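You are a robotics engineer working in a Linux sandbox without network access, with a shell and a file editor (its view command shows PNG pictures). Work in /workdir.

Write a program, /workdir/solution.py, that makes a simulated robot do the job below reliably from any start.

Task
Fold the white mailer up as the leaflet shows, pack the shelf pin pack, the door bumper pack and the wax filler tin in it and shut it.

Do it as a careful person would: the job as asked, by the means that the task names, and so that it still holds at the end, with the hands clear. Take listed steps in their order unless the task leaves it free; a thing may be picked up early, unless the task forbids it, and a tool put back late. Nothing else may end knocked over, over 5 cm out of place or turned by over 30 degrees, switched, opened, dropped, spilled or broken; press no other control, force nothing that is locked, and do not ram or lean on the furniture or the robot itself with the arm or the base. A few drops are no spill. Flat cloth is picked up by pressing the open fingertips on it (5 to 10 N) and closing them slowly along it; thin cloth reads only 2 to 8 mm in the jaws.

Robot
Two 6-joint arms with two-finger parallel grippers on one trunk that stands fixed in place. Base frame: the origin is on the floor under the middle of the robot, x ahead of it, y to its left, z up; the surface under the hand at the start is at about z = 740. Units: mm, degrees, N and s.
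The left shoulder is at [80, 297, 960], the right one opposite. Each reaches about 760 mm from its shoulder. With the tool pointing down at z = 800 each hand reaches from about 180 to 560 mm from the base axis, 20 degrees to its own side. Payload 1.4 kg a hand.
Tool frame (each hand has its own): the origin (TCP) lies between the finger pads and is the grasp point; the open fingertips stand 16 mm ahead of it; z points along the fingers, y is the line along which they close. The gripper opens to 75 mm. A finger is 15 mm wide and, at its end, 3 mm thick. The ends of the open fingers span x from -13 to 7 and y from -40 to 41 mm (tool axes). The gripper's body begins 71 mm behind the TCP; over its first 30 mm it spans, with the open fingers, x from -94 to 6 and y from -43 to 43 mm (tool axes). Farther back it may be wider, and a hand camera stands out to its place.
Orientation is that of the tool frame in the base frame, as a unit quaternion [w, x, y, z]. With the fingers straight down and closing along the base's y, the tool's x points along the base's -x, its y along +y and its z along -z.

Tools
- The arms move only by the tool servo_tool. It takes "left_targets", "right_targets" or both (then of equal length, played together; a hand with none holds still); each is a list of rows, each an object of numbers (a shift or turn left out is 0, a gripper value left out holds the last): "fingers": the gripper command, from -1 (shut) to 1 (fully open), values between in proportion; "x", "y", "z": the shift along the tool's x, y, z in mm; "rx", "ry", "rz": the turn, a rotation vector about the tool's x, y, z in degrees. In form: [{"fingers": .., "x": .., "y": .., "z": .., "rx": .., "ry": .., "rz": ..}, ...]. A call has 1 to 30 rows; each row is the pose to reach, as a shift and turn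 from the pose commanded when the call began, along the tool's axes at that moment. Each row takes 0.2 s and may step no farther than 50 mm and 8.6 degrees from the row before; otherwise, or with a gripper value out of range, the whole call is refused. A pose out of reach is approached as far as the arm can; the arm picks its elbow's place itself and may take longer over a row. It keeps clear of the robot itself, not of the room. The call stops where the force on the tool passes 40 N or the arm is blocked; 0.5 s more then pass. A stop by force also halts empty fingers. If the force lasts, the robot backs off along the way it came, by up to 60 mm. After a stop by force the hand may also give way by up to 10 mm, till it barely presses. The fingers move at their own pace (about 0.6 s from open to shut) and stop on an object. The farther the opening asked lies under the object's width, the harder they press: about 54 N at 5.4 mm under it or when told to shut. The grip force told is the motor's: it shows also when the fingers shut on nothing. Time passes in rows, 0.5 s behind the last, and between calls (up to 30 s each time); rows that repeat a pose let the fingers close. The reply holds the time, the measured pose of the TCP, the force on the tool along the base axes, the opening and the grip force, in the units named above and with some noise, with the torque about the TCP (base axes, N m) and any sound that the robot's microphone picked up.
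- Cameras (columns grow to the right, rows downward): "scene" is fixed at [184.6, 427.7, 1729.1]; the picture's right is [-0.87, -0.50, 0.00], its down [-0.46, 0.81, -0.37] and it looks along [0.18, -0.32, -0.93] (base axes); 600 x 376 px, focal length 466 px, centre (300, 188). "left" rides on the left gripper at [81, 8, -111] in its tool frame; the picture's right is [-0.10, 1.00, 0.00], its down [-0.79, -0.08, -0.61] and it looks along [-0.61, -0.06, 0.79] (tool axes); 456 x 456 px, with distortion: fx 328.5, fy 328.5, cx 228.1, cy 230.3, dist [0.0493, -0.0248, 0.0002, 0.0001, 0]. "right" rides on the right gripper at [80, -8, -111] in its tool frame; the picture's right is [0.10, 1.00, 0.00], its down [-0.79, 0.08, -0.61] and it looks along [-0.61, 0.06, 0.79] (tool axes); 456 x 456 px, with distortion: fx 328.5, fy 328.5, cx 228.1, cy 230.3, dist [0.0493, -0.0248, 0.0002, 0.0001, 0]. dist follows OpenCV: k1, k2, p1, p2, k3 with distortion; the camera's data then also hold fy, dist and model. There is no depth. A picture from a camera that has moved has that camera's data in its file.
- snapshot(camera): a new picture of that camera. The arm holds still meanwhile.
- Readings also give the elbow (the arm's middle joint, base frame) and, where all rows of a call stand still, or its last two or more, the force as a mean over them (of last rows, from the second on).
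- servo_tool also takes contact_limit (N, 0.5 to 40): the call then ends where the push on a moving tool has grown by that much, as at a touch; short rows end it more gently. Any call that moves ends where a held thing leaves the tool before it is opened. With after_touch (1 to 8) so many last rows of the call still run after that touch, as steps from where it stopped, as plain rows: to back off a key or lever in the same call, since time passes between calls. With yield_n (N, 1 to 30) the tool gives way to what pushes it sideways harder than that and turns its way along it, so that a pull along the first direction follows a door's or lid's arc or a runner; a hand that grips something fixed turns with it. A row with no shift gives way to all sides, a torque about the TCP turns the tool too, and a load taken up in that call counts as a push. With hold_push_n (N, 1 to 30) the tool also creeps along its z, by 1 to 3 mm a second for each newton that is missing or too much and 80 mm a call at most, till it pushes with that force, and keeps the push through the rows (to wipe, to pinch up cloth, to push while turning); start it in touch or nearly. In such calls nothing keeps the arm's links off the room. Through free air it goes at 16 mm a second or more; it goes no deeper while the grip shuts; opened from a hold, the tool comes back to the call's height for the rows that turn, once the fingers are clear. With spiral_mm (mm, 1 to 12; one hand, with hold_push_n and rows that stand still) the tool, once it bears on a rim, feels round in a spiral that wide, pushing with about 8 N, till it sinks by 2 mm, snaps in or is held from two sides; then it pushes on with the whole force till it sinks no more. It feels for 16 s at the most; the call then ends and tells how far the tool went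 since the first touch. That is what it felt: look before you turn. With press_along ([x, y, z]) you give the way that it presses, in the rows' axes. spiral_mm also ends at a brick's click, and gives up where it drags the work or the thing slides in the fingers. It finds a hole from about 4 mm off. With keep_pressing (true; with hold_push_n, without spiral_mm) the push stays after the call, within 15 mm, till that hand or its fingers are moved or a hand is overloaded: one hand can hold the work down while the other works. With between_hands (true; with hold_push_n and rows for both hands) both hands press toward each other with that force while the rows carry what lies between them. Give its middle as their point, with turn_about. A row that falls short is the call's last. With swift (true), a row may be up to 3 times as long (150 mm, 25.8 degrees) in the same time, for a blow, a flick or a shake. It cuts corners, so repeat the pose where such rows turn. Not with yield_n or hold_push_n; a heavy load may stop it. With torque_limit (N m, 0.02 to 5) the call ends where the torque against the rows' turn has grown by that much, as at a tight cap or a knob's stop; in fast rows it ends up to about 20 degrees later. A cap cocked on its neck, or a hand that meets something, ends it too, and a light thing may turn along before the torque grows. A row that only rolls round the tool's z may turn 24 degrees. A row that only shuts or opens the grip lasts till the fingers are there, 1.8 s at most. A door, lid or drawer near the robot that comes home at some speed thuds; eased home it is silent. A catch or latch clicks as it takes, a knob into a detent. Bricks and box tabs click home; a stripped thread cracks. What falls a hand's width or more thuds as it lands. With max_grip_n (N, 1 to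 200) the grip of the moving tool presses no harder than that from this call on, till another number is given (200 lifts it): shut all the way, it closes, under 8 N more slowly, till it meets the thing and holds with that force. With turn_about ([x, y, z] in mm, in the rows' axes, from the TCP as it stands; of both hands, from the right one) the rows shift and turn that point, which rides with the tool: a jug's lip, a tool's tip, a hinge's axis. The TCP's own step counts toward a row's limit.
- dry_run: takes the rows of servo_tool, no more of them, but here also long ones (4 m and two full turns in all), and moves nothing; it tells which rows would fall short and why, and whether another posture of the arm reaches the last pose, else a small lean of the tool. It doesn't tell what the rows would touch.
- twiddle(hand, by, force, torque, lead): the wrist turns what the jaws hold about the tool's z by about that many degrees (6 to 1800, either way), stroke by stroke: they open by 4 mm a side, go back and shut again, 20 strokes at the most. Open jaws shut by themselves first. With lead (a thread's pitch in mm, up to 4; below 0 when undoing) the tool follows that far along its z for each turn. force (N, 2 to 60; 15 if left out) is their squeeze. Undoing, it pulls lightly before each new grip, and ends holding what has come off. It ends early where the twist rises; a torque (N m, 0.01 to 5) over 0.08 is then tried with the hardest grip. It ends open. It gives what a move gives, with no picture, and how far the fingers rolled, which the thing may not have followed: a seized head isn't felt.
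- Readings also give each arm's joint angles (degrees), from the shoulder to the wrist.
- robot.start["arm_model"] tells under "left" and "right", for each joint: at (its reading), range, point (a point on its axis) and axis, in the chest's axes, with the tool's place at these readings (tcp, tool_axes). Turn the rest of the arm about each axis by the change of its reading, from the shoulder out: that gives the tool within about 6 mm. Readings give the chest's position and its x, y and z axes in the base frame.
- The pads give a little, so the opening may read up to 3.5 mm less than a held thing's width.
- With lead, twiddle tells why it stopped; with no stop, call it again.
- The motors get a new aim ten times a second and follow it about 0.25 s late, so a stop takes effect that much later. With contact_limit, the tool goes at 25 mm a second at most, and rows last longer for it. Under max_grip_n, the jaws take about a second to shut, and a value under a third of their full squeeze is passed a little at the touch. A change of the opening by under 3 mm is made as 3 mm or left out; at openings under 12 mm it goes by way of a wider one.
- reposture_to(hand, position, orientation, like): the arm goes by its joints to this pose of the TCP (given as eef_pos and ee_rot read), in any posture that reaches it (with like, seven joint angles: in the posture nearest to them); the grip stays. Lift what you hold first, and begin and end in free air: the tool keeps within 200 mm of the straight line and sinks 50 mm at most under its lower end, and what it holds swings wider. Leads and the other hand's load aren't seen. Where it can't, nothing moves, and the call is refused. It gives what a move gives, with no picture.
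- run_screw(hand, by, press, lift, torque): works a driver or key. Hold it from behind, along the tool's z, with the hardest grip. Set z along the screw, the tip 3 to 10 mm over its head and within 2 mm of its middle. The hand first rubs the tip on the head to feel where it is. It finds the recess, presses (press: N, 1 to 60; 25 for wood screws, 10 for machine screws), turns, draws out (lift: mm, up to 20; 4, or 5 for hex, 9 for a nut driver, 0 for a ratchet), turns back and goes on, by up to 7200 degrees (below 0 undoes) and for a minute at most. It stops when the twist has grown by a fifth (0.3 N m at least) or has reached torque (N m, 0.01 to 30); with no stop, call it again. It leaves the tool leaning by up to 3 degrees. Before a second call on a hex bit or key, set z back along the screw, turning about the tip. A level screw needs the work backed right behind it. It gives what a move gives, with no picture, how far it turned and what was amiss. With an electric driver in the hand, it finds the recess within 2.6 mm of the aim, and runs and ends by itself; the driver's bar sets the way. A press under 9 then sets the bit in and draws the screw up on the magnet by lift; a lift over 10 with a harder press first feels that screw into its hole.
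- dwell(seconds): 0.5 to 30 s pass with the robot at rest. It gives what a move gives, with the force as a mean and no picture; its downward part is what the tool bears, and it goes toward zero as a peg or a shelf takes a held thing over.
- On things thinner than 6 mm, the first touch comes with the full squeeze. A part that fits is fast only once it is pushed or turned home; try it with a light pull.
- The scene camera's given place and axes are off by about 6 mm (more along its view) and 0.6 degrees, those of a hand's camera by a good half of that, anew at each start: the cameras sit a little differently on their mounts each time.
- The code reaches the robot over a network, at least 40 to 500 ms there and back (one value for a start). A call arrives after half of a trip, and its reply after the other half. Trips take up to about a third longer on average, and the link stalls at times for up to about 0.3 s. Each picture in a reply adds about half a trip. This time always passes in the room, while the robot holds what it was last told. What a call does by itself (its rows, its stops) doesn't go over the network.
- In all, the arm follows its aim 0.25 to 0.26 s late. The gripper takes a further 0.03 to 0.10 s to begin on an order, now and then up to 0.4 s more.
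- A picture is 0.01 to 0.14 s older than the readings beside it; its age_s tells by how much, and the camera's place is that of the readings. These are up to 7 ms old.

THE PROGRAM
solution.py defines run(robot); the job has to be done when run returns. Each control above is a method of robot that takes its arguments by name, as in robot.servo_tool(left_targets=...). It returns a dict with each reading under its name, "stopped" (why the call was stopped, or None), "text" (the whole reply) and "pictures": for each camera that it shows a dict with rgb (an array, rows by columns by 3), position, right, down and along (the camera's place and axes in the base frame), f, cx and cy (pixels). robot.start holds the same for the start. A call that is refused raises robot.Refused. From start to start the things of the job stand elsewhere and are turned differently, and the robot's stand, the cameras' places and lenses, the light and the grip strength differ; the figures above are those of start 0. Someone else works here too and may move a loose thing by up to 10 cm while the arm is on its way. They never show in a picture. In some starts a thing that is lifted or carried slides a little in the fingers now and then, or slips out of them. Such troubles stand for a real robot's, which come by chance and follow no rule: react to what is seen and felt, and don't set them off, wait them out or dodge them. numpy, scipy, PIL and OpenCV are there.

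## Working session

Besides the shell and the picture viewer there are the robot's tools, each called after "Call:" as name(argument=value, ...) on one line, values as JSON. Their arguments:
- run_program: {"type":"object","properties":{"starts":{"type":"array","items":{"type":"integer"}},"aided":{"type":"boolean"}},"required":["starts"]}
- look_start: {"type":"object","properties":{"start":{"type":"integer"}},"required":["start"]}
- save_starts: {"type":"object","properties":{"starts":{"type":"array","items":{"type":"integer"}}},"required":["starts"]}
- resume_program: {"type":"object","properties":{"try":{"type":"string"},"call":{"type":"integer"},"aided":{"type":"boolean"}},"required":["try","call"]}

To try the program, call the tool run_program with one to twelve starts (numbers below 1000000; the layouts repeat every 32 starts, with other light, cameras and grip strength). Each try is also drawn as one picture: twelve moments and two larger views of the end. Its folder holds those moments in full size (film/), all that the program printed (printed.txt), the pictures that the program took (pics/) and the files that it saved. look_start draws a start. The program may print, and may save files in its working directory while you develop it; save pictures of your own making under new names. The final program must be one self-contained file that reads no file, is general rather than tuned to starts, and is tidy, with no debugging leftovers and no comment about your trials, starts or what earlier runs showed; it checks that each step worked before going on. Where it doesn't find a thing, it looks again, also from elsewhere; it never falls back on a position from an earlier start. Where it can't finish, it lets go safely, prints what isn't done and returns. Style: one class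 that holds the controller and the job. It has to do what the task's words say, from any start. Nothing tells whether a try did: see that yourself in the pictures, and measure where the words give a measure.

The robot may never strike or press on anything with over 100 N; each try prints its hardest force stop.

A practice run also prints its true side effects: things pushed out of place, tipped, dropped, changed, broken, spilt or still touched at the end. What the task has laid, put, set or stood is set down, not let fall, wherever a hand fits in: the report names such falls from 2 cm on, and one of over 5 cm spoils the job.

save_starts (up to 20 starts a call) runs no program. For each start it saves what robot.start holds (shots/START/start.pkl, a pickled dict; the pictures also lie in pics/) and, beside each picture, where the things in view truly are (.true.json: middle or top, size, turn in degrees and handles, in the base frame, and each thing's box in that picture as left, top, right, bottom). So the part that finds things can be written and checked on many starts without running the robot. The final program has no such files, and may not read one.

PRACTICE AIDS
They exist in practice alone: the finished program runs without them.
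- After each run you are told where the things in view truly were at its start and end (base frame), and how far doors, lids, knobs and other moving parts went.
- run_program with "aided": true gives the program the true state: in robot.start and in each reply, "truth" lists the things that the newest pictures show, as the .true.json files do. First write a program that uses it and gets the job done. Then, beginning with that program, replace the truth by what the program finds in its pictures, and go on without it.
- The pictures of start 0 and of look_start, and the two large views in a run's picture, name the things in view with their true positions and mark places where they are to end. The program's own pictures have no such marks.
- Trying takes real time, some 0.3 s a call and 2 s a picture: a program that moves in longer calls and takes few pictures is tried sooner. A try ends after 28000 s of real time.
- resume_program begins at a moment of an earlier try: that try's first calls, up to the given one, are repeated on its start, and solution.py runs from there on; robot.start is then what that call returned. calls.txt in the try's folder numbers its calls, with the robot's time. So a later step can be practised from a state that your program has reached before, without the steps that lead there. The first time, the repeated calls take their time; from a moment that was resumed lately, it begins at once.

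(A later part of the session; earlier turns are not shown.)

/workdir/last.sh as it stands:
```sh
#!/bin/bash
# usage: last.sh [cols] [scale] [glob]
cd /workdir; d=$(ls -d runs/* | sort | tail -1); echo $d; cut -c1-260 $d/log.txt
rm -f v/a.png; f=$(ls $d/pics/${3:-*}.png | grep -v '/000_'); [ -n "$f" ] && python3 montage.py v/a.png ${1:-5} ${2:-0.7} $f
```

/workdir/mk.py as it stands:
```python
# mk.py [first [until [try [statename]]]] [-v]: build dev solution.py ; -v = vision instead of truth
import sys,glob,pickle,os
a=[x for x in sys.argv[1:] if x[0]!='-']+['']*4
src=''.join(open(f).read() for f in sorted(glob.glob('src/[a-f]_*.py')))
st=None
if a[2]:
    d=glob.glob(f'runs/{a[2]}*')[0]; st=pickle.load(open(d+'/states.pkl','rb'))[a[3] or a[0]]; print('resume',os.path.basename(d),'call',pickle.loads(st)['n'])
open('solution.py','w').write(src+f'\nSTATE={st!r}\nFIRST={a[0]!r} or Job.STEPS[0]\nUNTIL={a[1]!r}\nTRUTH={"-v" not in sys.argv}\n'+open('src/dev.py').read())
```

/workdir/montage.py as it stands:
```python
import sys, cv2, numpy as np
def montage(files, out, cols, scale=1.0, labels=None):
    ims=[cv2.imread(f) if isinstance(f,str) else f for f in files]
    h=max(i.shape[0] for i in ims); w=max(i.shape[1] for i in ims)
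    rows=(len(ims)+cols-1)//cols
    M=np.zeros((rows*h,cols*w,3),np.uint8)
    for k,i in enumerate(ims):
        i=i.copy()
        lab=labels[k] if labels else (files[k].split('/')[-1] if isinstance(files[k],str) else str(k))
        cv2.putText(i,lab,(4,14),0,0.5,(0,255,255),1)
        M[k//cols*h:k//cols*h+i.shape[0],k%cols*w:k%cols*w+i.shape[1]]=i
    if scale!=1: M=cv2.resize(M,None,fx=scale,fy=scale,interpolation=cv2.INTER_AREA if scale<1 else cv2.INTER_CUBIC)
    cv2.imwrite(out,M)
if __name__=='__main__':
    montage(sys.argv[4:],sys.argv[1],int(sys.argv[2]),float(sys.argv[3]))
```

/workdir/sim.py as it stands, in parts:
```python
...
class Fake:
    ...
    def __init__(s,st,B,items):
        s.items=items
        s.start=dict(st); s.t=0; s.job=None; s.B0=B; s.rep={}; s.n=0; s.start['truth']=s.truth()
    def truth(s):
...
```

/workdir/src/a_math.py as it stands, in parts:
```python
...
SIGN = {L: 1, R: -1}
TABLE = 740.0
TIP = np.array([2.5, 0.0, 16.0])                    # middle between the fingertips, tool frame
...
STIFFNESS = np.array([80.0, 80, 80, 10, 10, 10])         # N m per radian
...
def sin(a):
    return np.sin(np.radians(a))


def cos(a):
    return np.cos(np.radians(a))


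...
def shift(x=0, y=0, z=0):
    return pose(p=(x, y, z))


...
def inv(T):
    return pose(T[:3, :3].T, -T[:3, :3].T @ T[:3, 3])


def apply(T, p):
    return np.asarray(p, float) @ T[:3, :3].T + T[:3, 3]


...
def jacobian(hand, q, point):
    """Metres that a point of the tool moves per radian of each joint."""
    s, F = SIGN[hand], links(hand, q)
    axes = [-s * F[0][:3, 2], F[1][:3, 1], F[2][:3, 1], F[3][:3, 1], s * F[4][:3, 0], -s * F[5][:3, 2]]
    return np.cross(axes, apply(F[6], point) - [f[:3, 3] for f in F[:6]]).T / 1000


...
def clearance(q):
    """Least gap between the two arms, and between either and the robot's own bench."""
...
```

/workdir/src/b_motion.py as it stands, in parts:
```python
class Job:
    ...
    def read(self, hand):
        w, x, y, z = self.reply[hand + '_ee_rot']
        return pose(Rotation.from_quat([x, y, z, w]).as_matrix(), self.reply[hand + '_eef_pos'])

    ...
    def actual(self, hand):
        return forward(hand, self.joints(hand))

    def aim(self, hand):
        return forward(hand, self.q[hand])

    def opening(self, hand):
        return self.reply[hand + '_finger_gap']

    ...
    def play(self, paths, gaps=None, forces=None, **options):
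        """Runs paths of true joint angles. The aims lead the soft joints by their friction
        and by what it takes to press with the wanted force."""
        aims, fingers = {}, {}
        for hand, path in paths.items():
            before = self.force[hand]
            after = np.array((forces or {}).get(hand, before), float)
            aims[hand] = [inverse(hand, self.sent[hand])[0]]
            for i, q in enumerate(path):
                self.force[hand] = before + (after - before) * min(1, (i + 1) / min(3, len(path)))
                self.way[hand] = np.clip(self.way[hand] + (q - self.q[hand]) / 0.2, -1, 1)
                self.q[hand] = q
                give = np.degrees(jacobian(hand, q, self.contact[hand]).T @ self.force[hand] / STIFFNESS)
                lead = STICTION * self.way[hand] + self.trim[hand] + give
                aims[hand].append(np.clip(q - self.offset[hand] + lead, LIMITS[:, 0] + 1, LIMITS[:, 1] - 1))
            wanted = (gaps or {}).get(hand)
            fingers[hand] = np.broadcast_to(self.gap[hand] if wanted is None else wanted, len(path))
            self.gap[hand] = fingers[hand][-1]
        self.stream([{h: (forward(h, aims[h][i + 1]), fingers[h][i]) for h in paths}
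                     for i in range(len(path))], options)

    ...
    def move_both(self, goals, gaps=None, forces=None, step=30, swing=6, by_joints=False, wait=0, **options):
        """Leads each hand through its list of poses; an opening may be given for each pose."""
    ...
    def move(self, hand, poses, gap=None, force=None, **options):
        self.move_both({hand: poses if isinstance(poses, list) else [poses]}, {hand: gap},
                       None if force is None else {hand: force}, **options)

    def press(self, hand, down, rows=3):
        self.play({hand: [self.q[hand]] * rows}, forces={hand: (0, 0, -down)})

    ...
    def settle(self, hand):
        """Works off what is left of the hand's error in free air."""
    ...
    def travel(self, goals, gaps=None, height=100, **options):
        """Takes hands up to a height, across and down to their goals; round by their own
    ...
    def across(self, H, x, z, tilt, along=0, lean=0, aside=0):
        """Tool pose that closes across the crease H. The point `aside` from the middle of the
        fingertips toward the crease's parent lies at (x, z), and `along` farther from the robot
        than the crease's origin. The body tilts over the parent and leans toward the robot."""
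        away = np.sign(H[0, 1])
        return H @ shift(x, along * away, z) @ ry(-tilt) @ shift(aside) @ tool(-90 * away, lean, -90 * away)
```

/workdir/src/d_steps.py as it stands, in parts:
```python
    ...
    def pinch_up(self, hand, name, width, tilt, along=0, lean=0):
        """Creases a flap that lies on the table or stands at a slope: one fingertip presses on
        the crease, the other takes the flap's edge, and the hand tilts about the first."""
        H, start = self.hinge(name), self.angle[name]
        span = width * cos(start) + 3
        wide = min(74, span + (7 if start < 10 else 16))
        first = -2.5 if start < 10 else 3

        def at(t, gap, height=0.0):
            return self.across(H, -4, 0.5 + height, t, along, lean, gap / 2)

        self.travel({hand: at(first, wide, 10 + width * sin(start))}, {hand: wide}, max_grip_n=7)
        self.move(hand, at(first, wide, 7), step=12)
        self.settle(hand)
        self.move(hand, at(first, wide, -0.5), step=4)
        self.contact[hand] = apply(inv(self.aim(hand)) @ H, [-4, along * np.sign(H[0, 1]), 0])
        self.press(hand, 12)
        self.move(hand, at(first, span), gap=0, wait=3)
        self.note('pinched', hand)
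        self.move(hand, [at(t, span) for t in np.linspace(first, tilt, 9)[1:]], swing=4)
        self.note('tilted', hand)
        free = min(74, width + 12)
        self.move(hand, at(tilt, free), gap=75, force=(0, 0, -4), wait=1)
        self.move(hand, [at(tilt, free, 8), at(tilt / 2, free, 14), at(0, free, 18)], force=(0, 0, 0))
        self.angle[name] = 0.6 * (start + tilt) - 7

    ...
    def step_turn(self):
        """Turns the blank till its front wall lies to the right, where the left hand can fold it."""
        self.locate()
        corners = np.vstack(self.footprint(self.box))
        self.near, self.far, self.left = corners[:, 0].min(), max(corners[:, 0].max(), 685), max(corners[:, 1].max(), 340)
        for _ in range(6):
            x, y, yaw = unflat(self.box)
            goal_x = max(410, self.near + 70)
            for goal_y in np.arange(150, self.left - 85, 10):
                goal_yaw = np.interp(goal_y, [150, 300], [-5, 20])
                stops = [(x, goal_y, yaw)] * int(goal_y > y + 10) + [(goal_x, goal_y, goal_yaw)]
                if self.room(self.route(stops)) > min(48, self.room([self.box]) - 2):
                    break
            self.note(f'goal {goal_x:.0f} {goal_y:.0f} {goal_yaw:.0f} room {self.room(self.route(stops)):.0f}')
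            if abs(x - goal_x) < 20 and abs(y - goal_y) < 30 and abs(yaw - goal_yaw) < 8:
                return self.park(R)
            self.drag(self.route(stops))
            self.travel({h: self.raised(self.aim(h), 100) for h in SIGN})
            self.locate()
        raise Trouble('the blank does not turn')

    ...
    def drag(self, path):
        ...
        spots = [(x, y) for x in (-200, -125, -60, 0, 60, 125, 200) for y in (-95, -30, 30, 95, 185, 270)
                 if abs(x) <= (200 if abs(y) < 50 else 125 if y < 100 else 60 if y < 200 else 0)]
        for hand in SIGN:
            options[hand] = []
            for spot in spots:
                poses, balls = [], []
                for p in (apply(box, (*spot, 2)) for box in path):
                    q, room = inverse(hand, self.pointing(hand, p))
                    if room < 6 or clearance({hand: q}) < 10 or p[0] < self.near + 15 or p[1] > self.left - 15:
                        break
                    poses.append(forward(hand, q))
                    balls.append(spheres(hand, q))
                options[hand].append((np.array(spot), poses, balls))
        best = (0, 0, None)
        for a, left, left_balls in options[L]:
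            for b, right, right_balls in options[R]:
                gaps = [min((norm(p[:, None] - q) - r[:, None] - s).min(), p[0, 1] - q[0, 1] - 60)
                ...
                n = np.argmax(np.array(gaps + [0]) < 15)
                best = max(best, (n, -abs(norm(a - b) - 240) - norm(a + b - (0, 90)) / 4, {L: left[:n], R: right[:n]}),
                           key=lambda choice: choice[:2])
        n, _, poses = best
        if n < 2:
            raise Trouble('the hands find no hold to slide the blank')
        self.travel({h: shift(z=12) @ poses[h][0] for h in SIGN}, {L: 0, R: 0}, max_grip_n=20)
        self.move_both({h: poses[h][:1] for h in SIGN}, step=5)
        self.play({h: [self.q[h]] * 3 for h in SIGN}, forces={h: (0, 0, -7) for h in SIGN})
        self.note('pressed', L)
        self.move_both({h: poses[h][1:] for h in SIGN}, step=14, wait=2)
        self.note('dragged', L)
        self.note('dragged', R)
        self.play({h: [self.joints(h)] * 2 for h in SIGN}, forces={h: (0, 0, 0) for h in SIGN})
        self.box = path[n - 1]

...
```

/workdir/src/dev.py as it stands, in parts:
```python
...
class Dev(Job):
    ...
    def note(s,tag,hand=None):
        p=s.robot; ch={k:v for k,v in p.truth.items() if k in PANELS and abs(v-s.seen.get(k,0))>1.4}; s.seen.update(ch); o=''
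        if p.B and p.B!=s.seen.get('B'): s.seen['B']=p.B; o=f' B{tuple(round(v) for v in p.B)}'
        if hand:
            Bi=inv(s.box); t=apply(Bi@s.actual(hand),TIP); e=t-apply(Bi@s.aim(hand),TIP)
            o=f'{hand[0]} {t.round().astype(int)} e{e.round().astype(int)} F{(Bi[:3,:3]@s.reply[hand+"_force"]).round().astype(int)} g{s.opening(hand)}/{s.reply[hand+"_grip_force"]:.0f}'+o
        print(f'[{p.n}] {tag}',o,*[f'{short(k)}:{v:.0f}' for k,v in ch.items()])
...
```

Call:
run_program(starts=[18], aided=true)

```text
start 18: the program ran to its end; ended at 94 s after 51 calls; force stops 0; side effects: none; picture: runs/025_start18/film.png
truly, at the start (base frame, mm): white mailer middle [444.0, 116.0, 741.0], turned -90.0 degrees; shelf pin pack middle [561.0, -162.0, 749.0], turned 156.0 degrees; white mailer inside top [448.0, 116.0, 743.0], turned -90.0 degrees; door bumper pack middle [611.0, -77.0, 748.0], turned -87.0 degrees; wax filler tin middle [370.0, -177.0, 749.0], turned -148.0 degrees; white mailer front wall middle [351.0, 116.0, 741.0], turned to 0.0 degrees (shut 90.0, open 0.0); white mailer left front ear middle [352.0, 234.0, 741.0], turned to -0.0 degrees (shut 90.0, open 0.0); white mailer right front ear middle [351.0, -1.0, 741.0], turned to -0.0 degrees (shut 90.0, open 0.0); white mailer right inner wall middle [443.0, -81.0, 741.0], turned to 0.0 degrees (shut 90.0, open 0.0); white mailer right wall top middle [443.0, -46.0, 741.0], turned to 0.0 degrees (shut 90.0, open 0.0); white mailer right outer wall middle [444.0, -10.0, 741.0], turned to 0.0 degrees (shut 90.0, open 0.0); white mailer left outer wall middle [445.0, 242.0, 741.0], turned to 0.0 degrees (shut 90.0, open 0.0); white mailer left wall top middle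 [445.0, 278.0, 741.0], turned to 0.0 degrees (shut 90.0, open 0.0); black liner middle [500.0, -235.0, 747.0], turned 0.0 degrees; white mailer left inner wall middle [446.0, 313.0, 741.0], turned to 0.0 degrees (shut 90.0, open 0.0); white mailer back wall middle [539.0, 115.0, 741.0], turned to -0.0 degrees (shut 90.0, open 0.0)
truly, at the end (base frame, mm): white mailer middle [411.0, 155.0, 742.0], turned -13.0 degrees; shelf pin pack middle [561.0, -162.0, 749.0], turned 156.0 degrees; white mailer inside top [411.0, 159.0, 743.0], turned -13.0 degrees; door bumper pack middle [611.0, -77.0, 748.0], turned -87.0 degrees; wax filler tin middle [370.0, -177.0, 749.0], turned -148.0 degrees; white mailer lid middle [452.0, 337.0, 741.0], turned to 0.0 degrees (shut 90.0, open 0.0); white mailer right lid wing middle [556.0, 314.0, 742.0], turned to 0.1 degrees (shut 90.0, open 0.0); white mailer left front ear middle [276.0, 90.0, 742.0], turned to 0.0 degrees (shut 90.0, open 0.0); white mailer left outer wall middle [288.0, 183.0, 742.0], turned to 0.0 degrees (shut 90.0, open 0.0); white mailer front wall middle [390.0, 63.0, 742.0], turned to 0.0 degrees (shut 90.0, open 0.0); white mailer back wall middle [431.0, 247.0, 742.0], turned to -0.0 degrees (shut 90.0, open 0.0); white mailer left wall top middle [253.0, 190.0, 742.0], turned to 0.1 degrees (shut 90.0, open 0.0); white mailer tuck flap middle [471.0, 423.0, 742.0], turned to 0.0 degrees (shut 90.0, open 0.0); white mailer right back ear middle [546.0, 219.0, 742.0], turned to 0.0 degrees (shut 90.0, open 0.0); white mailer left inner wall middle [218.0, 198.0, 742.0], turned to 0.0 degrees (shut 90.0, open 0.0); white mailer left back ear middle [317.0, 271.0, 742.0], turned to 0.1 degrees (shut 90.0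, open 0.0)
truly, parts that move: white mailer front wall turns from 90 (shut) to 0 (open) degrees: 0 at the start, 0 to 0 on the way, 0 at the end; white mailer left front ear turns from 90 (shut) to 0 (open) degrees: -0 at the start, -0 to -0 on the way, 0 at the end; white mailer right front ear turns from 90 (shut) to 0 (open) degrees: -0 at the start, -0 to 0.1 on the way, 0.1 at the end; white mailer right inner wall turns from 90 (shut) to 0 (open) degrees: 0 at the start, 0 to 0 on the way, 0 at the end; white mailer right wall top turns from 90 (shut) to 0 (open) degrees: 0 at the start, 0 to 0 on the way, -0 at the end; white mailer right outer wall turns from 90 (shut) to 0 (open) degrees: 0 at the start, 0 to 0 on the way, 0 at the end; white mailer left outer wall turns from 90 (shut) to 0 (open) degrees: 0 at the start, 0 to 0 on the way, 0 at the end; white mailer left wall top turns from 90 (shut) to 0 (open) degrees: 0 at the start, 0 to 0.1 on the way, 0.1 at the end
```

```bash
cd /workdir && ./last.sh 4 0.7
```

```text
runs/025_start18
== turn [0] t=0
[1] locate  B(444, 116, -90, 0)
[1] goal 410 150 -5 room 54 
[4] pressed l [-62  94   2] e[-2 -1  0] F[ 2 -1 12] g0.7/0 B(445, 116, -90, 0)
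[5] dragged l [-130  -69    1] e[ 4 17 -1] F[0 3 4] g0.7/0 B(444, 158, -43, 0)
[5] dragged r [67 -1  1] e[  1 -19  -1] F[ 2 -7 12] g0.0/0
[9] locate 
[9] goal 410 150 -5 room 61 
[13] pressed l [ 59 182   1] e[-1 -3 -1] F[-1 -1  9] g0.4/0 B(445, 159, -43, 0)
[14] dragged l [-66 152   1] e[20 -1 -1] F[ 3 -1  4] g0.4/0 B(419, 154, -23, 0)
[14] dragged r [-56 -83   3] e[-8  7  1] F[-2  3  4] g0.0/0
[18] locate 
[18] goal 410 150 -5 room 110 
[21] pressed l [ 60 181   1] e[ 0 -4 -1] F[ 1 -1  9] g0.4/0 B(420, 155, -24, 0)
[22] dragged l [  8 182   2] e[14 -5  0] F[4 0 4] g0.4/0 B(414, 154, -17, 0)
[22] dragged r [-61 -46   3] e[-6  8  1] F[-1  4  6] g0.0/0
[26] locate 
[26] goal 410 150 -5 room 122 
[29] pressed l [ 57 183   1] e[-3 -2 -1] F[0 0 8] g0.7/0
[30] dragged l [ 32 184   1] e[14 -5 -1] F[3 0 4] g0.4/0 B(411, 153, -14, 0)
[30] dragged r [-59 -41   3] e[-4  6  1] F[0 4 5] g0.0/0
[34] locate 
[34] goal 410 150 -5 room 123 
[37] pressed l [ 56 181   1] e[-4 -4 -1] F[-1 -1  8] g0.7/0 B(412, 154, -14, 0)
[38] dragged l [ 42 184   1] e[11 -5 -1] F[3 0 5] g0.4/0 B(411, 154, -13, 0)
[38] dragged r [-60 -36   3] e[-5  6  1] F[-1  4  6] g0.0/0
[42] locate 
[42] goal 410 150 -5 room 123 
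[45] pressed l [ 56 182   0] e[-4 -3 -2] F[-3  0  9] g0.7/0 B(411, 155, -13, 0)
[46] dragged l [ 45 183   2] e[11 -5  0] F[4 0 3] g0.4/0
[46] dragged r [-61 -36   3] e[-5  6  1] F[-1  3  6] g0.0/0
[50] locate 
Traceback (most recent call last):
  File "solution.py", line 728, in run
    getattr(j,'step_'+name)()
    ~~~~~~~~~~~~~~~~~~~~~~~^^
  File "solution.py", line 562, in step_turn
    raise Trouble('the blank does not turn')
<run_path>.Trouble: the blank does not turn

[51] last 
```

```bash
cd /workdir && python3 - <<'EOF'
s=open('src/d_steps.py').read()
s=s.replace("""        self.move_both({h: poses[h][1:] for h in SIGN}, step=14, wait=2)
""","""        self.move_both({h: poses[h][1:] for h in SIGN}, step=14, wait=1)
        for _ in range(2):
            lag = {h: (apply(poses[h][-1], TIP) - apply(self.actual(h), TIP))[:2] for h in SIGN}
            self.move_both({h: [shift(*np.clip(lag[h], -20, 20)) @ self.aim(h)] for h in SIGN}, step=8, wait=1)
""")
s=s.replace("if room < 6 or clearance({hand: q}) < 10","if room < 15 or clearance({hand: q}) < 20")
open('src/d_steps.py','w').write(s)
EOF
python3 mk.py turn back_ears && python3 sim.py 18 | tail -1
```

```text
ok calls 61 time 124
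```

Call:
run_program(starts=[18], aided=true)

```text
start 18: the program ran to its end; ended at 136 s after 65 calls; force stops 0; side effects: none; picture: runs/026_start18/film.png
truly, at the start (base frame, mm): white mailer middle [444.0, 116.0, 741.0], turned -90.0 degrees; shelf pin pack middle [561.0, -162.0, 749.0], turned 156.0 degrees; white mailer inside top [448.0, 116.0, 743.0], turned -90.0 degrees; door bumper pack middle [611.0, -77.0, 748.0], turned -87.0 degrees; wax filler tin middle [370.0, -177.0, 749.0], turned -148.0 degrees; white mailer front wall middle [351.0, 116.0, 741.0], turned to 0.0 degrees (shut 90.0, open 0.0); white mailer left front ear middle [352.0, 234.0, 741.0], turned to -0.0 degrees (shut 90.0, open 0.0); white mailer right front ear middle [351.0, -1.0, 741.0], turned to -0.0 degrees (shut 90.0, open 0.0); white mailer right inner wall middle [443.0, -81.0, 741.0], turned to 0.0 degrees (shut 90.0, open 0.0); white mailer right wall top middle [443.0, -46.0, 741.0], turned to 0.0 degrees (shut 90.0, open 0.0); white mailer right outer wall middle [444.0, -10.0, 741.0], turned to 0.0 degrees (shut 90.0, open 0.0); white mailer left outer wall middle [445.0, 242.0, 741.0], turned to 0.0 degrees (shut 90.0, open 0.0); white mailer left wall top middle [445.0, 278.0, 741.0], turned to 0.0 degrees (shut 90.0, open 0.0); black liner middle [500.0, -235.0, 747.0], turned 0.0 degrees; white mailer left inner wall middle [446.0, 313.0, 741.0], turned to 0.0 degrees (shut 90.0, open 0.0); white mailer back wall middle [539.0, 115.0, 741.0], turned to -0.0 degrees (shut 90.0, open 0.0)
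truly, at the end (base frame, mm): white mailer middle [408.0, 161.0, 742.0], turned -12.0 degrees; shelf pin pack middle [561.0, -162.0, 749.0], turned 156.0 degrees; white mailer inside top [409.0, 165.0, 743.0], turned -12.0 degrees; door bumper pack middle [611.0, -77.0, 748.0], turned -87.0 degrees; wax filler tin middle [370.0, -177.0, 749.0], turned -148.0 degrees; white mailer left back ear middle [313.0, 276.0, 742.0], turned to 0.1 degrees (shut 90.0, open 0.0); white mailer left outer wall middle [285.0, 187.0, 742.0], turned to -0.0 degrees (shut 90.0, open 0.0); white mailer left wall top middle [250.0, 195.0, 742.0], turned to 0.1 degrees (shut 90.0, open 0.0); white mailer back wall middle [428.0, 253.0, 742.0], turned to -0.0 degrees (shut 90.0, open 0.0); white mailer left inner wall middle [215.0, 202.0, 742.0], turned to 0.0 degrees (shut 90.0, open 0.0); white mailer left lid wing middle [344.0, 366.0, 742.0], turned to 0.0 degrees (shut 90.0, open 0.0); white mailer left front ear middle [274.0, 95.0, 742.0], turned to 0.0 degrees (shut 90.0, open 0.0); white mailer lid middle [447.0, 343.0, 742.0], turned to -0.0 degrees (shut 90.0, open 0.0); white mailer front wall middle [388.0, 69.0, 742.0], turned to 0.1 degrees (shut 90.0, open 0.0); spin cap middle [370.0, -445.0, 755.0], turned 0.0 degrees; white mailer right back ear middle [542.0, 226.0, 742.0], turned to 0.0 degrees (shut 90.0, open 0.0)
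truly, parts that move: white mailer front wall turns from 90 (shut) to 0 (open) degrees: 0 at the start, 0 to 0.6 on the way, 0.1 at the end; white mailer left front ear turns from 90 (shut) to 0 (open) degrees: -0 at the start, -0 to -0 on the way, 0 at the end; white mailer right front ear turns from 90 (shut) to 0 (open) degrees: -0 at the start, -0 to 0.1 on the way, 0 at the end; white mailer right inner wall turns from 90 (shut) to 0 (open) degrees: 0 at the start, 0 to 0 on the way, 0 at the end; white mailer right wall top turns from 90 (shut) to 0 (open) degrees: 0 at the start, 0 to 0 on the way, -0 at the end; white mailer right outer wall turns from 90 (shut) to 0 (open) degrees: 0 at the start, 0 to 0 on the way, 0 at the end; white mailer left outer wall turns from 90 (shut) to 0 (open) degrees: 0 at the start, 0 to 0 on the way, -0 at the end; white mailer left wall top turns from 90 (shut) to 0 (open) degrees: 0 at the start, 0 to 0.1 on the way, 0.1 at the end
```

```bash
cd /workdir && ./last.sh 4 0.7
```

```text
runs/026_start18
== turn [0] t=0
[1] locate  B(444, 116, -90, 0)
[1] goal 410 150 -5 room 54 
[4] pressed l [-62  94   2] e[-2 -1  0] F[ 2 -1 12] g0.7/0 B(445, 116, -90, 0)
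[7] dragged l [-131  -83    2] e[11 24  0] F[3 4 3] g0.7/0 B(447, 164, -37, 0)
[7] dragged r [61 16  1] e[ -9 -24  -1] F[-2 -5 15] g0.0/0
[11] locate 
[11] goal 410 150 -5 room 75 
[15] pressed l [ 59 182   1] e[-1 -3 -1] F[-2  0  9] g0.4/0 B(448, 165, -37, 0)
[18] dragged l [-69 153   1] e[17 -7 -1] F[ 0 -5  6] g0.7/0 B(418, 156, -18, 0)
[18] dragged r [-58 -91   3] e[-12   9   1] F[-2  4  4] g0.0/0
[22] locate  B(419, 156, -18, 0)
[22] goal 410 150 -5 room 121 
[25] pressed l [ 59 182   1] e[-1 -3 -1] F[ 0 -1 11] g0.7/0
[28] dragged l [  8 184   2] e[14 -9  0] F[ 0 -3  4] g0.7/0 B(411, 154, -11, 0)
[28] dragged r [-60 -49   3] e[-7 13  1] F[-1  5  4] g0.0/0
[32] locate 
[32] goal 410 150 -5 room 125 
== front [33] t=68
[34] locate 
[41] pinched l [-30 -95   1] e[ 5 -4  1] F[ 0 -1 11] g66.2/6 B(411, 153, -11, 0)
[42] tilted l [-32 -64   3] e[  3   8 -29] F[-2 -3  5] g0.0/37
[45] look front (model 31)  B(410, 160, -12, 0)
[52] pinched l [-33 -94   1] e[ 2 -3  1] F[ 2 -1 12] g67.7/7 B(409, 159, -12, 0)
[53] tilted l [-35 -63   4] e[  0   9 -28] F[-2 -3  5] g0.0/40 B(409, 158, -12, 0)
[56] look front (model 31)  B(408, 161, -12, 0)
[58] gripped l [-37 -70  30] e[-2  2 -2] F[ 2 -2 -2] g0.0/10
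[59] over l [-36 -29  14] e[-1  3 -2] F[ 0 -1  1] g0.0/10
== carry [60] t=126
== front_ears [63] t=135
[64] locate 
  File "solution.py", line 453, in hold_down
    self.travel({hand: shift(z=12) @ T}, {hand: 0}, max_grip_n=20)
    ~~~~~~~~~~~^^^^^^^^^^^^^^^^^^^^^^^^^^^^^^^^^^^^^^^^^^^^^^^^^^^
  File "solution.py", line 359, in travel
    over = {h: self.solve(h, stops[h][0]) for h in goals}
               ~~~~~~~~~~^^^^^^^^^^^^^^^^
  File "solution.py", line 238, in solve
    raise Trouble(f'the {hand} hand cannot reach {T[:3, 3].round()}')
<run_path>.Trouble: the right hand cannot reach [612. 141. 853.]

[65] last 
```

```bash
cd /workdir && cat ex/e9.py | head -50; grep -n "def pinch" -A28 ex/e13.py | head -60; grep -n -i -A8 "pinch" runs/019_start18/log.txt | head -60
```

```text
def run(robot):
    c=Arm2(robot,OFF18); B=pose(Rz(-90),[444.6,116.3,740])
    def tr(t): c.show(t,['left'],B); print('    T',{k:v for k,v in angles(c.last).items() if k=='B' or abs(v)>.3},c.last['left_grip_force'])
    def pin(yA,zA,a,gap):
        s,k=sc(a); d=np.array([0,-k,s]); return B@tool(np.array([-35,yA,zA])+d*gap/2,[0,-s,-k],[-1,0,0])
    c.go({'left':pin(-57,60,-2.5,74),'right':pose(p=[0,-100,0])@c.goal('right')},{'left':1},joint=True); tr('over'); c.look('over',['left'])
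    c.go({'left':pin(-57,3,-2.5,74)},step=10); c.push('left',[0,0,-14]); tr('press'); c.look('p',['left'])
    c.send({'left':[c.q['left']]*6},{'left':-1},max_grip_n=7); tr('pinch'); c.look('p',['left'])
    g=c.last['left_finger_gap']
    for a in (4,10,16,24):
        c.go({'left':pin(-57,3,a,min(g,68))},turn=2); tr(a)
    c.look('up',['left'])
    c.send({'left':[c.q['left']]*4},{'left':1}); tr('open'); c.look('p',['left'])
    c.push('left',[0,0,0]); c.go({'left':pin(-57,70,10,74)}); tr('away'); c.look('p',['left'])
```

```bash
cd /workdir && grep -n -i "pinch" ex/*.py | cut -c1-220 | head -20; grep -l -i pinch runs/*/log.txt; for r in 013 014 015; do echo == $r; grep -v '^  *T {}' runs/${r}_start18/log.txt | cut -c1-200 | head -24; done
```

```text
ex/e10.py:14:        tr(c,'pinch',h,B)
ex/e12.py:19:    c.go({h:[pin(A,u,a0,g,w,-1)]*4},{h:-1}); tr(c,'pinch',h,B)
ex/e9.py:8:    c.send({'left':[c.q['left']]*6},{'left':-1},max_grip_n=7); tr('pinch'); c.look('p',['left'])
runs/013_start18/log.txt
runs/014_start18/log.txt
runs/018_start18/log.txt
runs/026_start18/log.txt
== 013
[1] over l t=4 tip [-34.4 -94.8  57.2] err [ 0.6 -0.8 -1.2] F [0.2 0.7 1. ] gap 75.1
    T {'B': ([444.0, 116.0, 741.0], -90.0, 0)} 0.1
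[2] over {'B': ([444.0, 116.0, 741.0], -90.0, 0)}
[4] press l t=9 tip [-35.2 -98.9   0.2] err [-0.2 -4.9 -1.2] F [ 0.1  1.5 16.3] gap 74.7
    T {'B': ([444.0, 116.0, 741.0], -90.0, 0)} 0.1
[5] p {'B': ([444.0, 116.0, 741.0], -90.0, 0)}
[6] pinch l t=16 tip [-35.  -99.1  -0.1] err [-0.  -5.1 -1.5] F [ 0.4 -0.4 16.8] gap 60.3
    T {'B': ([442.0, 116.0, 742.0], -90.0, 0)} 9.5
[7] p {'B': ([442.0, 116.0, 742.0], -90.0, 0)}
[8] 4 l t=18 tip [-36.2 -97.4   4.5] err [ -1.2 -10.4  -0.6] F [ 0.8 -5.3 14.8] gap 60.3
    T {'B': ([442.0, 116.0, 742.0], -90.0, 0), 'fw': 7.7} 9.4
[9] 10 l t=20 tip [-36.3 -96.3   8.4] err [-1.3 -9.6  0.2] F [-0.  -6.  13.9] gap 60.3
    T {'B': ([442.0, 116.0, 741.0], -90.0, 0), 'fw': 14.0} 8.7
[10] 16 l t=22 tip [-36.1 -94.8  12. ] err [-1.1 -8.8  0.7] F [-0.9 -6.  14.6] gap 60.3
    T {'B': ([442.0, 116.0, 741.0], -90.0, 0), 'fw': 19.6} 8.9
[11] 24 l t=23 tip [-36.  -92.7  16.2] err [-1.  -8.2  1. ] F [-1.1 -5.8 14.3] gap 60.3
    T {'B': ([442.0, 116.0, 741.0], -90.0, 0), 'fw': 27.4} 8.5
[12] up {'B': ([442.0, 116.0, 741.0], -90.0, 0), 'fw': 27.4}
[13] open l t=26 tip [-35.7 -96.7  19. ] err [ -0.7 -12.1   3.7] F [ 0.7 -5.2 16.3] gap 74.0
    T {'B': ([442.0, 116.0, 742.0], -90.0, 0), 'fw': 8.2} 0.1
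[14] p {'B': ([442.0, 116.0, 742.0], -90.0, 0), 'fw': 8.2}
[16] away l t=30 tip [-33.9 -95.3  75.7] err [ 1.1 -1.9 -0.7] F [ 1.8  2.7 -0.2] gap 75.1
    T {'B': ([442.0, 116.0, 742.0], -90.0, 0), 'fw': 8.2} 0.1
[17] p {'B': ([442.0, 116.0, 742.0], -90.0, 0), 'fw': 8.2}
== 014
[5] press l tip [-35.7 -99.7  -0.1] e [-0.7 -5.2 -0. ] F [-1.  2. 16.] g 74.7 0.1 [444.0, 116.0, 742.0] -90.0 0
[6] pinch l tip [-36.7 -96.6   0.2] e [-1.7 -5.  -0.3] F [ 0. -2. 12.] g 62.5 7.3 [443.0, 116.0, 742.0] -90.0 0
[7] 32 l tip [-36.2 -89.3  20.1] e [-1.2 -2.8 -0. ] F [-1. -4. 13.] g 61.4 6.2 fw:34.0 [443.0, 116.0, 741.0] -90.0 0
[11] rest l tip [-35.1 -96.3  10.8] e [-0.1 -1.8 -0.6] F [ 3.  2. -1.] g 75.1 0.0 fw:11.8 [443.0, 116.0, 742.0] -90.0 0
[14] press l tip [-35.3 -99.7  -0.2] e [-0.3 -5.7 -0.1] F [-2.  1. 16.] g 71.8 0.1 fw:11.8 [444.0, 116.0, 742.0] -90.0 0
[15] pinch l tip [-36.  -95.6   0.4] e [-1.  -4.6 -0.1] F [-2. -2. 13.] g 60.7 5.6 fw:11.2 [442.0, 115.0, 742.0] -90.0 0
[16] 32 l tip [-35.9 -87.8  19.5] e [-0.9 -1.9 -0.2] F [-1. -5. 13.] g 60.7 3.8 fw:45.2 [442.0, 115.0, 741.0] -90.0 0
[20] rest l tip [-34.7 -97.7  11.1] e [ 0.3 -3.2 -0.3] F [ 1.  2. -2.] g 74.7 0.1 fw:19.0 [442.0, 115.0, 742.0] -90.0 0
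[23] press l tip [-34.2 -97.7   0. ] e [ 0.8 -4.9  0.1] F [ 1.  2. 16.] g 70.3 0.1 fw:19.0 [442.0, 115.0, 742.0] -90.0 0
[24] pinch l tip [-35.  -94.2   0.1] e [-0.  -4.3 -0.5] F [ 1. -2. 13.] g 59.9 6.7 fw:18.8 [440.0, 115.0, 742.0] -90.0 0
[25] 32 l tip [-34.8 -87.1  21.5] e [ 0.2 -2.2  2.3] F [-1. -5. 14.] g 53.3 13.0 fw:55.9 [440.0, 115.0, 741.0] -90.0 0
[29] rest l tip [-33.6 -95.9  10.8] e [ 1.4 -1.4 -0.6] F [ 2.  2. -1.] g 74.4 0.0 fw:25.8 [443.0, 115.0, 742.0] -90.0 0
[31] face l tip [-35.6 -60.3  20.3] e [-0.6 -1.3 14.3] F [ 1. -4. 11.] g 27.8 19.8 fw:42.7 [476.0, 115.0, 741.0] -90.0 0
[34] 12 l tip [-34.5 -29.   32.7] e [ 0.5 31.3 25.3] F [-1. -0. 11.] g 2.2 29.0 fw:93.0 [475.0, 114.0, 741.0] -90.0 0
[35] rest l tip [-36.4 -51.   13.2] e [-1.4  9.9  5.7] F [0. 3. 1.] g 40.7 1.0 fw:31.8 [489.0, 113.0, 742.0] -91.0 0
[37] 20 l tip [-33.4 -14.7  38. ] e [ 1.6 44.7 30.9] F [-1.  2. 13.] g 2.6 30.6 fw:96.8 [488.0, 112.0, 741.0] -90.0 0
[38] rest l tip [-34.7 -51.2  12.9] e [0.3 9.8 5.5] F [0. 2. 2.] g 40.0 0.8 fw:39.8 [485.0, 111.0, 742.0] -90.0 0
[40] 28 l tip [-34.  -37.9  21.3] e [ 1.  20.7 14.5] F [-0. -2.  7.] g 2.2 32.7 fw:111.1 [459.0, 108.0, 741.0] -91.0 0
[41] rest l tip [-33.8 -61.8   5.4] e [ 1.2 -0.9 -2.1] F [ 2.  3. -2.] g 40.3 0.2 fw:56.0 [461.0, 107.0, 742.0] -91.0 0
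[43] later l tip [-30.9 -60.  103.4] e [4.1 1.5 1.9] F [ 2.  2. -0.] g 75.1 0.1 fw:55.9 [461.0, 107.0, 742.0] -91.0 0
Traceback (most recent call last):
  File "solution.py", line 253, in run
    try: _run(robot)
         ~~~~^^^^^^^
== 015
[33] hold r tip [56.  21.5 -0.1] e [ 1.  -3.5 -1.1] F [ 0. -0. 14.] g 0.0 36.9 fw:25.8 [443.0, 115.0, 741.0] -90.0 0
[35] 70 l tip [-71.8 -90.2  47.8] e [-1.8 -2.7 -2.1] F [-0. -2.  0.] g 0.0 41.0 fw:26.3 [443.0, 115.0, 741.0] -90.0 0
[36] rest l tip [ -69.3 -125.1   10.2] e [ 0.7  0.8 -1.3] F [-1.  1.  2.] g 0.0 40.9 fw:7.5 [443.0, 115.0, 741.0] -90.0 0
[37] 90 l tip [-71.4 -65.5  52.3] e [-1.4  0.  -1.5] F [-1. -3. -0.] g 0.0 40.3 fw:18.2 [443.0, 115.0, 741.0] -90.0 0
[38] rest l tip [ -72.  -123.5   20.4] e [-2.  -2.3 -1.2] F [0. 1. 1.] g 0.0 41.4 fw:16.9 [443.0, 115.0, 741.0] -90.0 0
[39] 110 l tip [-72.4 -47.4  50.6] e [-2.4 -0.9 -0.8] F [-2. -3.  0.] g 0.0 40.9 fw:18.2 [443.0, 115.0, 741.0] -90.0 0
[40] rest l tip [ -70.7 -117.8   29.2] e [-0.7 -3.  -1.7] F [2. 2. 0.] g 0.0 40.8 fw:18.2 [443.0, 115.0, 741.0] -90.0 0
[41] 130 l tip [-71.8 -29.5  42. ] e [-1.8  0.8 -1.3] F [-2. -2.  1.] g 0.0 40.7 fw:18.2 [443.0, 115.0, 741.0] -90.0 0
[42] rest l tip [ -70.2 -109.7   38.4] e [-0.2 -2.8 -0.3] F [-1.  2. -1.] g 0.0 40.3 fw:18.2 [443.0, 115.0, 741.0] -90.0 0
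[43] 150 l tip [-72.7 -18.1  29.3] e [-2.7 -0.1 -0.8] F [-1. -2. -0.] g 0.0 41.3 fw:18.2 [443.0, 115.0, 741.0] -90.0 0
[45] rest l tip [-69.1 -98.9  44.8] e [ 0.9 -1.2 -0.4] F [ 1.  2. -1.] g 0.0 40.4 fw:18.2 [443.0, 115.0, 741.0] -90.0 0
[46] 170 l tip [-72.3 -10.5  12.8] e [-2.3  0.3 -0.7] F [-1. -2.  2.] g 0.0 40.9 fw:18.2 [443.0, 115.0, 741.0] -90.0 0
[48] rest l tip [-70.7 -83.6  51.6] e [-0.7 -1.4 -0. ] F [ 0.  2. -2.] g 0.0 41.0 fw:18.2 [443.0, 115.0, 741.0] -90.0 0
[50] end {'B': ([443.0, 115.0, 741.0], -90.0, 0), 'fw': 18.2}
```

```bash
cd /workdir && sed -n 8,26p ex/e12.py; sed -n 8,18p ex/e10.py; grep -n -B1 -A3 pinch runs/018_start18/log.txt | cut -c1-220; ls runs/026_start18 runs/026_start18/pics; sed -n 36,43p runs/026_start18/calls.txt | cut -c1-300
```

```text
        c.go({h:[ear(a) for a in range(top,49,-10)]}); tr(c,'rest',h,B)
        if angles(c.last).get('lfe',0)>84: break
    c.go({h:ear(50,90)}); c.snap(h)
    def pin(A,u,a,gap,w,dz=0):
        s,k=sc(a); u=np.array(u,float); e=k*u+s*Z
        return B@tool(np.array(A)+dz*Z+e*gap/2,s*u-k*Z+[0,.2,0],w)
    A=[-158,0,3];u=[-1,0,0];a0=-2.5;g0=74;g=67
    c.go({h:[pin(A,u,a0,g0,w,90),pin(A,u,a0,g0,w,10)]},{h:1},max_grip_n=7); c.snap(h)
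    c.go({h:pin(A,u,a0,g0,w,-1.5)},step=4)
    e=(inv(c.goal(h))@B)[:3,:3]@np.array(u); c.pt[h]=TIP-np.sign(e[1])*np.array([0,g/2,0])
    c.push(h,[0,0,-12]); tr(c,'press',h,B)
    c.go({h:[pin(A,u,a0,g,w,-1)]*4},{h:-1}); tr(c,'pinch',h,B)
    c.go({h:[pin(A,u,a,g,w,-1) for a in np.linspace(a0,45,8)[1:]]},turn=3); tr(c,45,h,B); c.snap(h)
    c.go({h:[pin(A,u,45,74,w,-1)]*2},{h:1}); c.push(h,[0,0,0]); c.pt[h]=TIP
    c.go({h:[pin(A,u,45,74,w,10),pin(A,u,20,74,w,50)]}); tr(c,'rest',h,B)
    def fin(u,z,t,g=0,y=-8):
        s,k=sc(t); return B@tool([-93.2-u-k*g/2,y,1.5+z-s*g/2],[s,.45,-k],[0,-1,0])
    c.go({h:[fin(145,70,30),fin(150,30,60),fin(145,6,60)]},{h:-1},max_grip_n=30); c.go({h:fin(118,5,60)},step=6); tr(c,'under',h,B); c.snap(h)
    P=lambda b,R: (R*sc(b)[1],R*sc(b)[0])
        c.go({h:pin(A,u,a0,g0,w,10)},{h:fv(g0)},max_grip_n=7,step=15)
        c.go({h:pin(A,u,a0,g0,w,-1.5)},step=4)
        e=(inv(c.goal(h))@B)[:3,:3]@np.array(u); c.pt[h]=TIP-np.sign(e[1])*np.array([0,g/2,0])
        c.push(h,[0,0,-12]); tr(c,'press',h,B)
        if squeeze: c.go({h:[pin(A,u,a0,g,w,-1)]*4},{h:-1})
        else: c.go({h:[pin(A,u,a0,g,w,-1)]*2},{h:fv(g-2)})
        tr(c,'pinch',h,B)
        c.go({h:[pin(A,u,a,g,w,-1) for a in np.linspace(a0,top,8)[1:]]},turn=3); tr(c,top,h,B); c.snap(h)
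        c.go({h:[pin(A,u,top,min(74,g+10),w,-1)]*2},{h:fv(g+10)}); c.push(h,[0,0,0])
        c.go({h:[pin(A,u,top,min(74,g+10),w,6),pin(A,u,a0,min(74,g+10),w,10)]}); tr(c,'rest',h,B)
    A=[-35,-57.5,3];u=[0,-1,0];w=[-1,0,0]
5-[72] press l tip [-198.8   -3.8   -1. ] e [-3.9 -3.8 -0.9] F [ 2. -1. 16.] g 74.7 0.1 lfe:1.7 fw:85.8 rbe:1.3 rfe:-25.2 [462.0, 107.0, 741.0] -91.0 0
6:[73] pinch l tip [-192.4   -3.6   -0.5] e [-0.9 -3.6 -1.1] F [-1.  0. 14.] g 65.1 4.8 lfe:1.7 fw:85.8 rbe:1.3 rfe:-25.2 [462.0, 107.0, 741.0] -91.0 0
7-[74] 45 l tip [-183.2   -2.4   24.2] e [-1.5 -2.4 -1.5] F [-2. -3. 12.] g 58.5 5.1 liw:42.9 lwt:4.7 lfe:1.7 fw:85.8 rbe:1.3 rfe:-25.2 [462.0, 107.0, 741.0] -91.0 0
8-[78] rest l tip [-194.9    0.6   64.6] e [-2.1  0.6 -1.1] F [ 1.  1. -0.] g 74.7 0.2 liw:17.7 lwt:-1.4 fw:85.8 rbe:1.3 lfe:1.7 rfe:-25.2 [462.0, 107.0, 741.0] -91.0 0
9-[80] under l tip [-210.8  -11.1    3.6] e [ 0.4 -3.1 -2.9] F [-2.  3. -3.] g 0.0 40.8 liw:17.7 lwt:-1.4 fw:85.8 rbe:1.3 lfe:1.7 rfe:-25.2 [462.0, 107.0, 741.0] -91.0 0
runs/026_start18:
calls.txt
film
film.png
log.txt
pics
printed.txt
solution.py
states.pkl

runs/026_start18/pics:
000_left.json
000_left.png
000_right.json
000_right.png
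000_scene.json
000_scene.png
001_scene.json
001_scene.png
014_scene.json
014_scene.png
028_scene.json
028_scene.png
040_scene.json
040_scene.png
043_scene.json
043_scene.png
057_left.json
057_left.png
071_left.json
071_left.png
082_scene.json
082_scene.png
083_scene.json
083_scene.png
36 73.6 s servo_tool
37 74.8 s servo_tool
38 75.9 s servo_tool
39 77.2 s servo_tool
40 78.8 s servo_tool
41 80.5 s servo_tool
42 86.2 s servo_tool
43 87.5 s servo_tool
```

```bash
cd /workdir && sed -n 4,7p runs/014_start18/calls.txt; sed -n 13,16p runs/014_start18/calls.txt; sed -n 71,74p runs/018_start18/calls.txt; sed -n 50,53p runs/026_start18/calls.txt;  python3 montage.py v/a.png 2 1 runs/026_start18/pics/057_left.png runs/026_start18/pics/043_scene.png
```

```text
4 8.1 s servo_tool
5 9.7 s servo_tool
6 11.4 s servo_tool
7 15.7 s servo_tool
13 24.9 s servo_tool
14 26.5 s servo_tool
15 28.2 s servo_tool
16 31.9 s servo_tool
71 182.4 s servo_tool
72 183.9 s servo_tool
73 185.6 s servo_tool
74 190.8 s servo_tool
50 98.7 s servo_tool
51 100.3 s servo_tool
52 102.0 s servo_tool
53 107.8 s servo_tool
```

View /workdir/v/a.png

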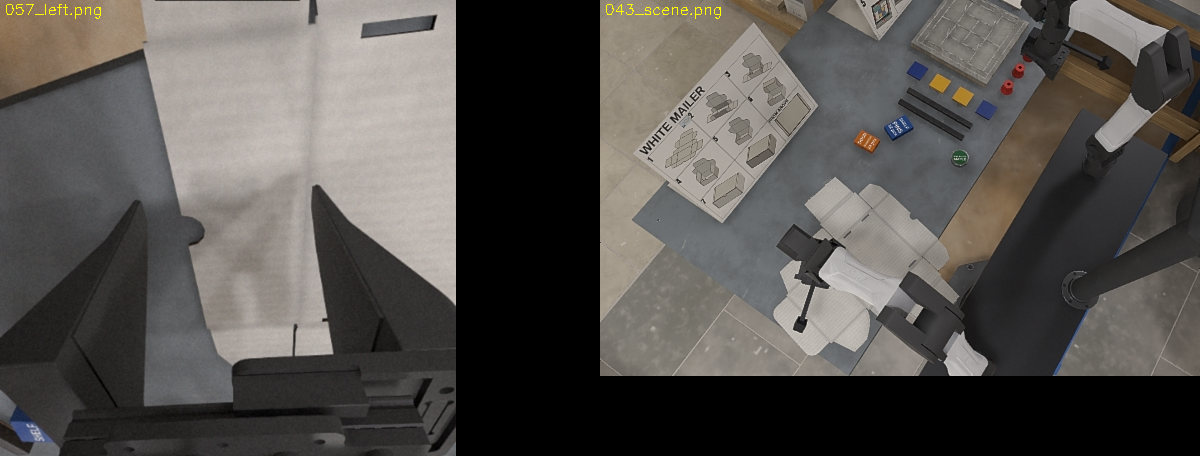

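```bash
cd /workdir && python3 - <<'EOF'
s=open('src/b_motion.py').read()
s=s.replace("""                self.force[hand] = before + (after - before) * min(1, (i + 1) / min(3, len(path)))
""","""                last = self.force[hand]
                self.force[hand] = before + (after - before) * min(1, (i + 1) / np.clip(len(path) - 1, 1, 3))
""")
s=s.replace("""                give = np.degrees(jacobian(hand, q, self.contact[hand]).T @ self.force[hand] / STIFFNESS)
""","""                J = jacobian(hand, q, self.contact[hand])
                give = np.degrees(np.r_[self.force[hand] @ J[:, :3], min(last, self.force[hand], key=norm) @ J[:, 3:]] / STIFFNESS)
""")
s=s.replace("def press(self, hand, down, rows=3):","def press(self, hand, down, rows=4):")
open('src/b_motion.py','w').write(s)
s=open('src/d_steps.py').read()
s=s.replace("self.play({h: [self.q[h]] * 3 for h in SIGN}, forces={h: (0, 0, -7) for h in SIGN})","self.play({h: [self.q[h]] * 4 for h in SIGN}, forces={h: (0, 0, -10) for h in SIGN})")
s=s.replace("abs(yaw - goal_yaw) < 8","abs(yaw - goal_yaw) < 10")
i=s.index('        span = width * cos(start) + 3'); j=s.index("        free = min(74, width + 12)")
s=s[:i]+'''        span = width * cos(start) + 2
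        wide = min(74, span + (7 if start < 10 else 16))

        def at(t, gap, height=0.0):
            return self.across(H, -3, 0.5 + height, t, along, lean, gap / 2)

        def tips():
            """Heights of the fingertip on the crease and of the one at the edge."""
            T = self.actual(hand)
            out = T[:3, 1] * np.sign(T[:3, 1] @ H[:3, 0]) * self.opening(hand) / 2
            return apply(T, TIP)[2] - out[2], apply(T, TIP)[2] + out[2]

        level = 2
        self.travel({hand: at(level, wide, 10 + width * sin(start))}, {hand: wide}, max_grip_n=7)
        self.move(hand, at(level, wide, 7), step=12)
        self.settle(hand)
        self.move(hand, at(level, wide, -0.5), step=4)
        self.contact[hand] = apply(inv(self.aim(hand)) @ H, [-3, along * np.sign(H[0, 1]), 0])
        self.press(hand, 13)
        self.note(f'on crease {np.array(tips()) - TABLE}', hand)
        if start < 10:
            crease = tips()[0]
            self.move(hand, at(-7, wide, 5), swing=3)
            table = tips()[1]
            self.note(f'on table {np.array(tips()) - TABLE}', hand)
            level = np.degrees((table - crease) / wide)
            for _ in range(3):
                self.move(hand, at(level, wide), swing=2)
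                miss = 0.4 - (tips()[1] - tips()[0] - table + crease)
                self.note(f'level {level:.1f} {np.array(tips()) - TABLE}', hand)
                if abs(miss) < 0.4:
                    break
                level += np.degrees(miss / wide)
        self.move(hand, at(level, span), gap=0, wait=4)
        self.note(f'pinched {np.array(tips()) - TABLE}', hand)
        self.move(hand, [at(t, span) for t in np.linspace(level, tilt, 9)[1:]], swing=4)
        self.note('tilted', hand)
'''+s[j:]
open('src/d_steps.py','w').write(s)
EOF
python3 mk.py front carry 026 && python3 sim.py 18 | tail -5
```

```text
resume 026_start18 call 33
  File "<string>", line 238, in solve
Trouble: the left hand cannot reach [370. 148. 775.]

[42] last 
 calls 8 time 11
```

```bash
cd /workdir && sed -i "s/s.start\['truth'\]=s.truth()$/s.start['truth']=[] if G['STATE'] else s.truth()/" sim.py && python3 sim.py 18 | tail -5
```

```text
front        clear 88; room 24; table 13;
ok calls 28 time 56
```

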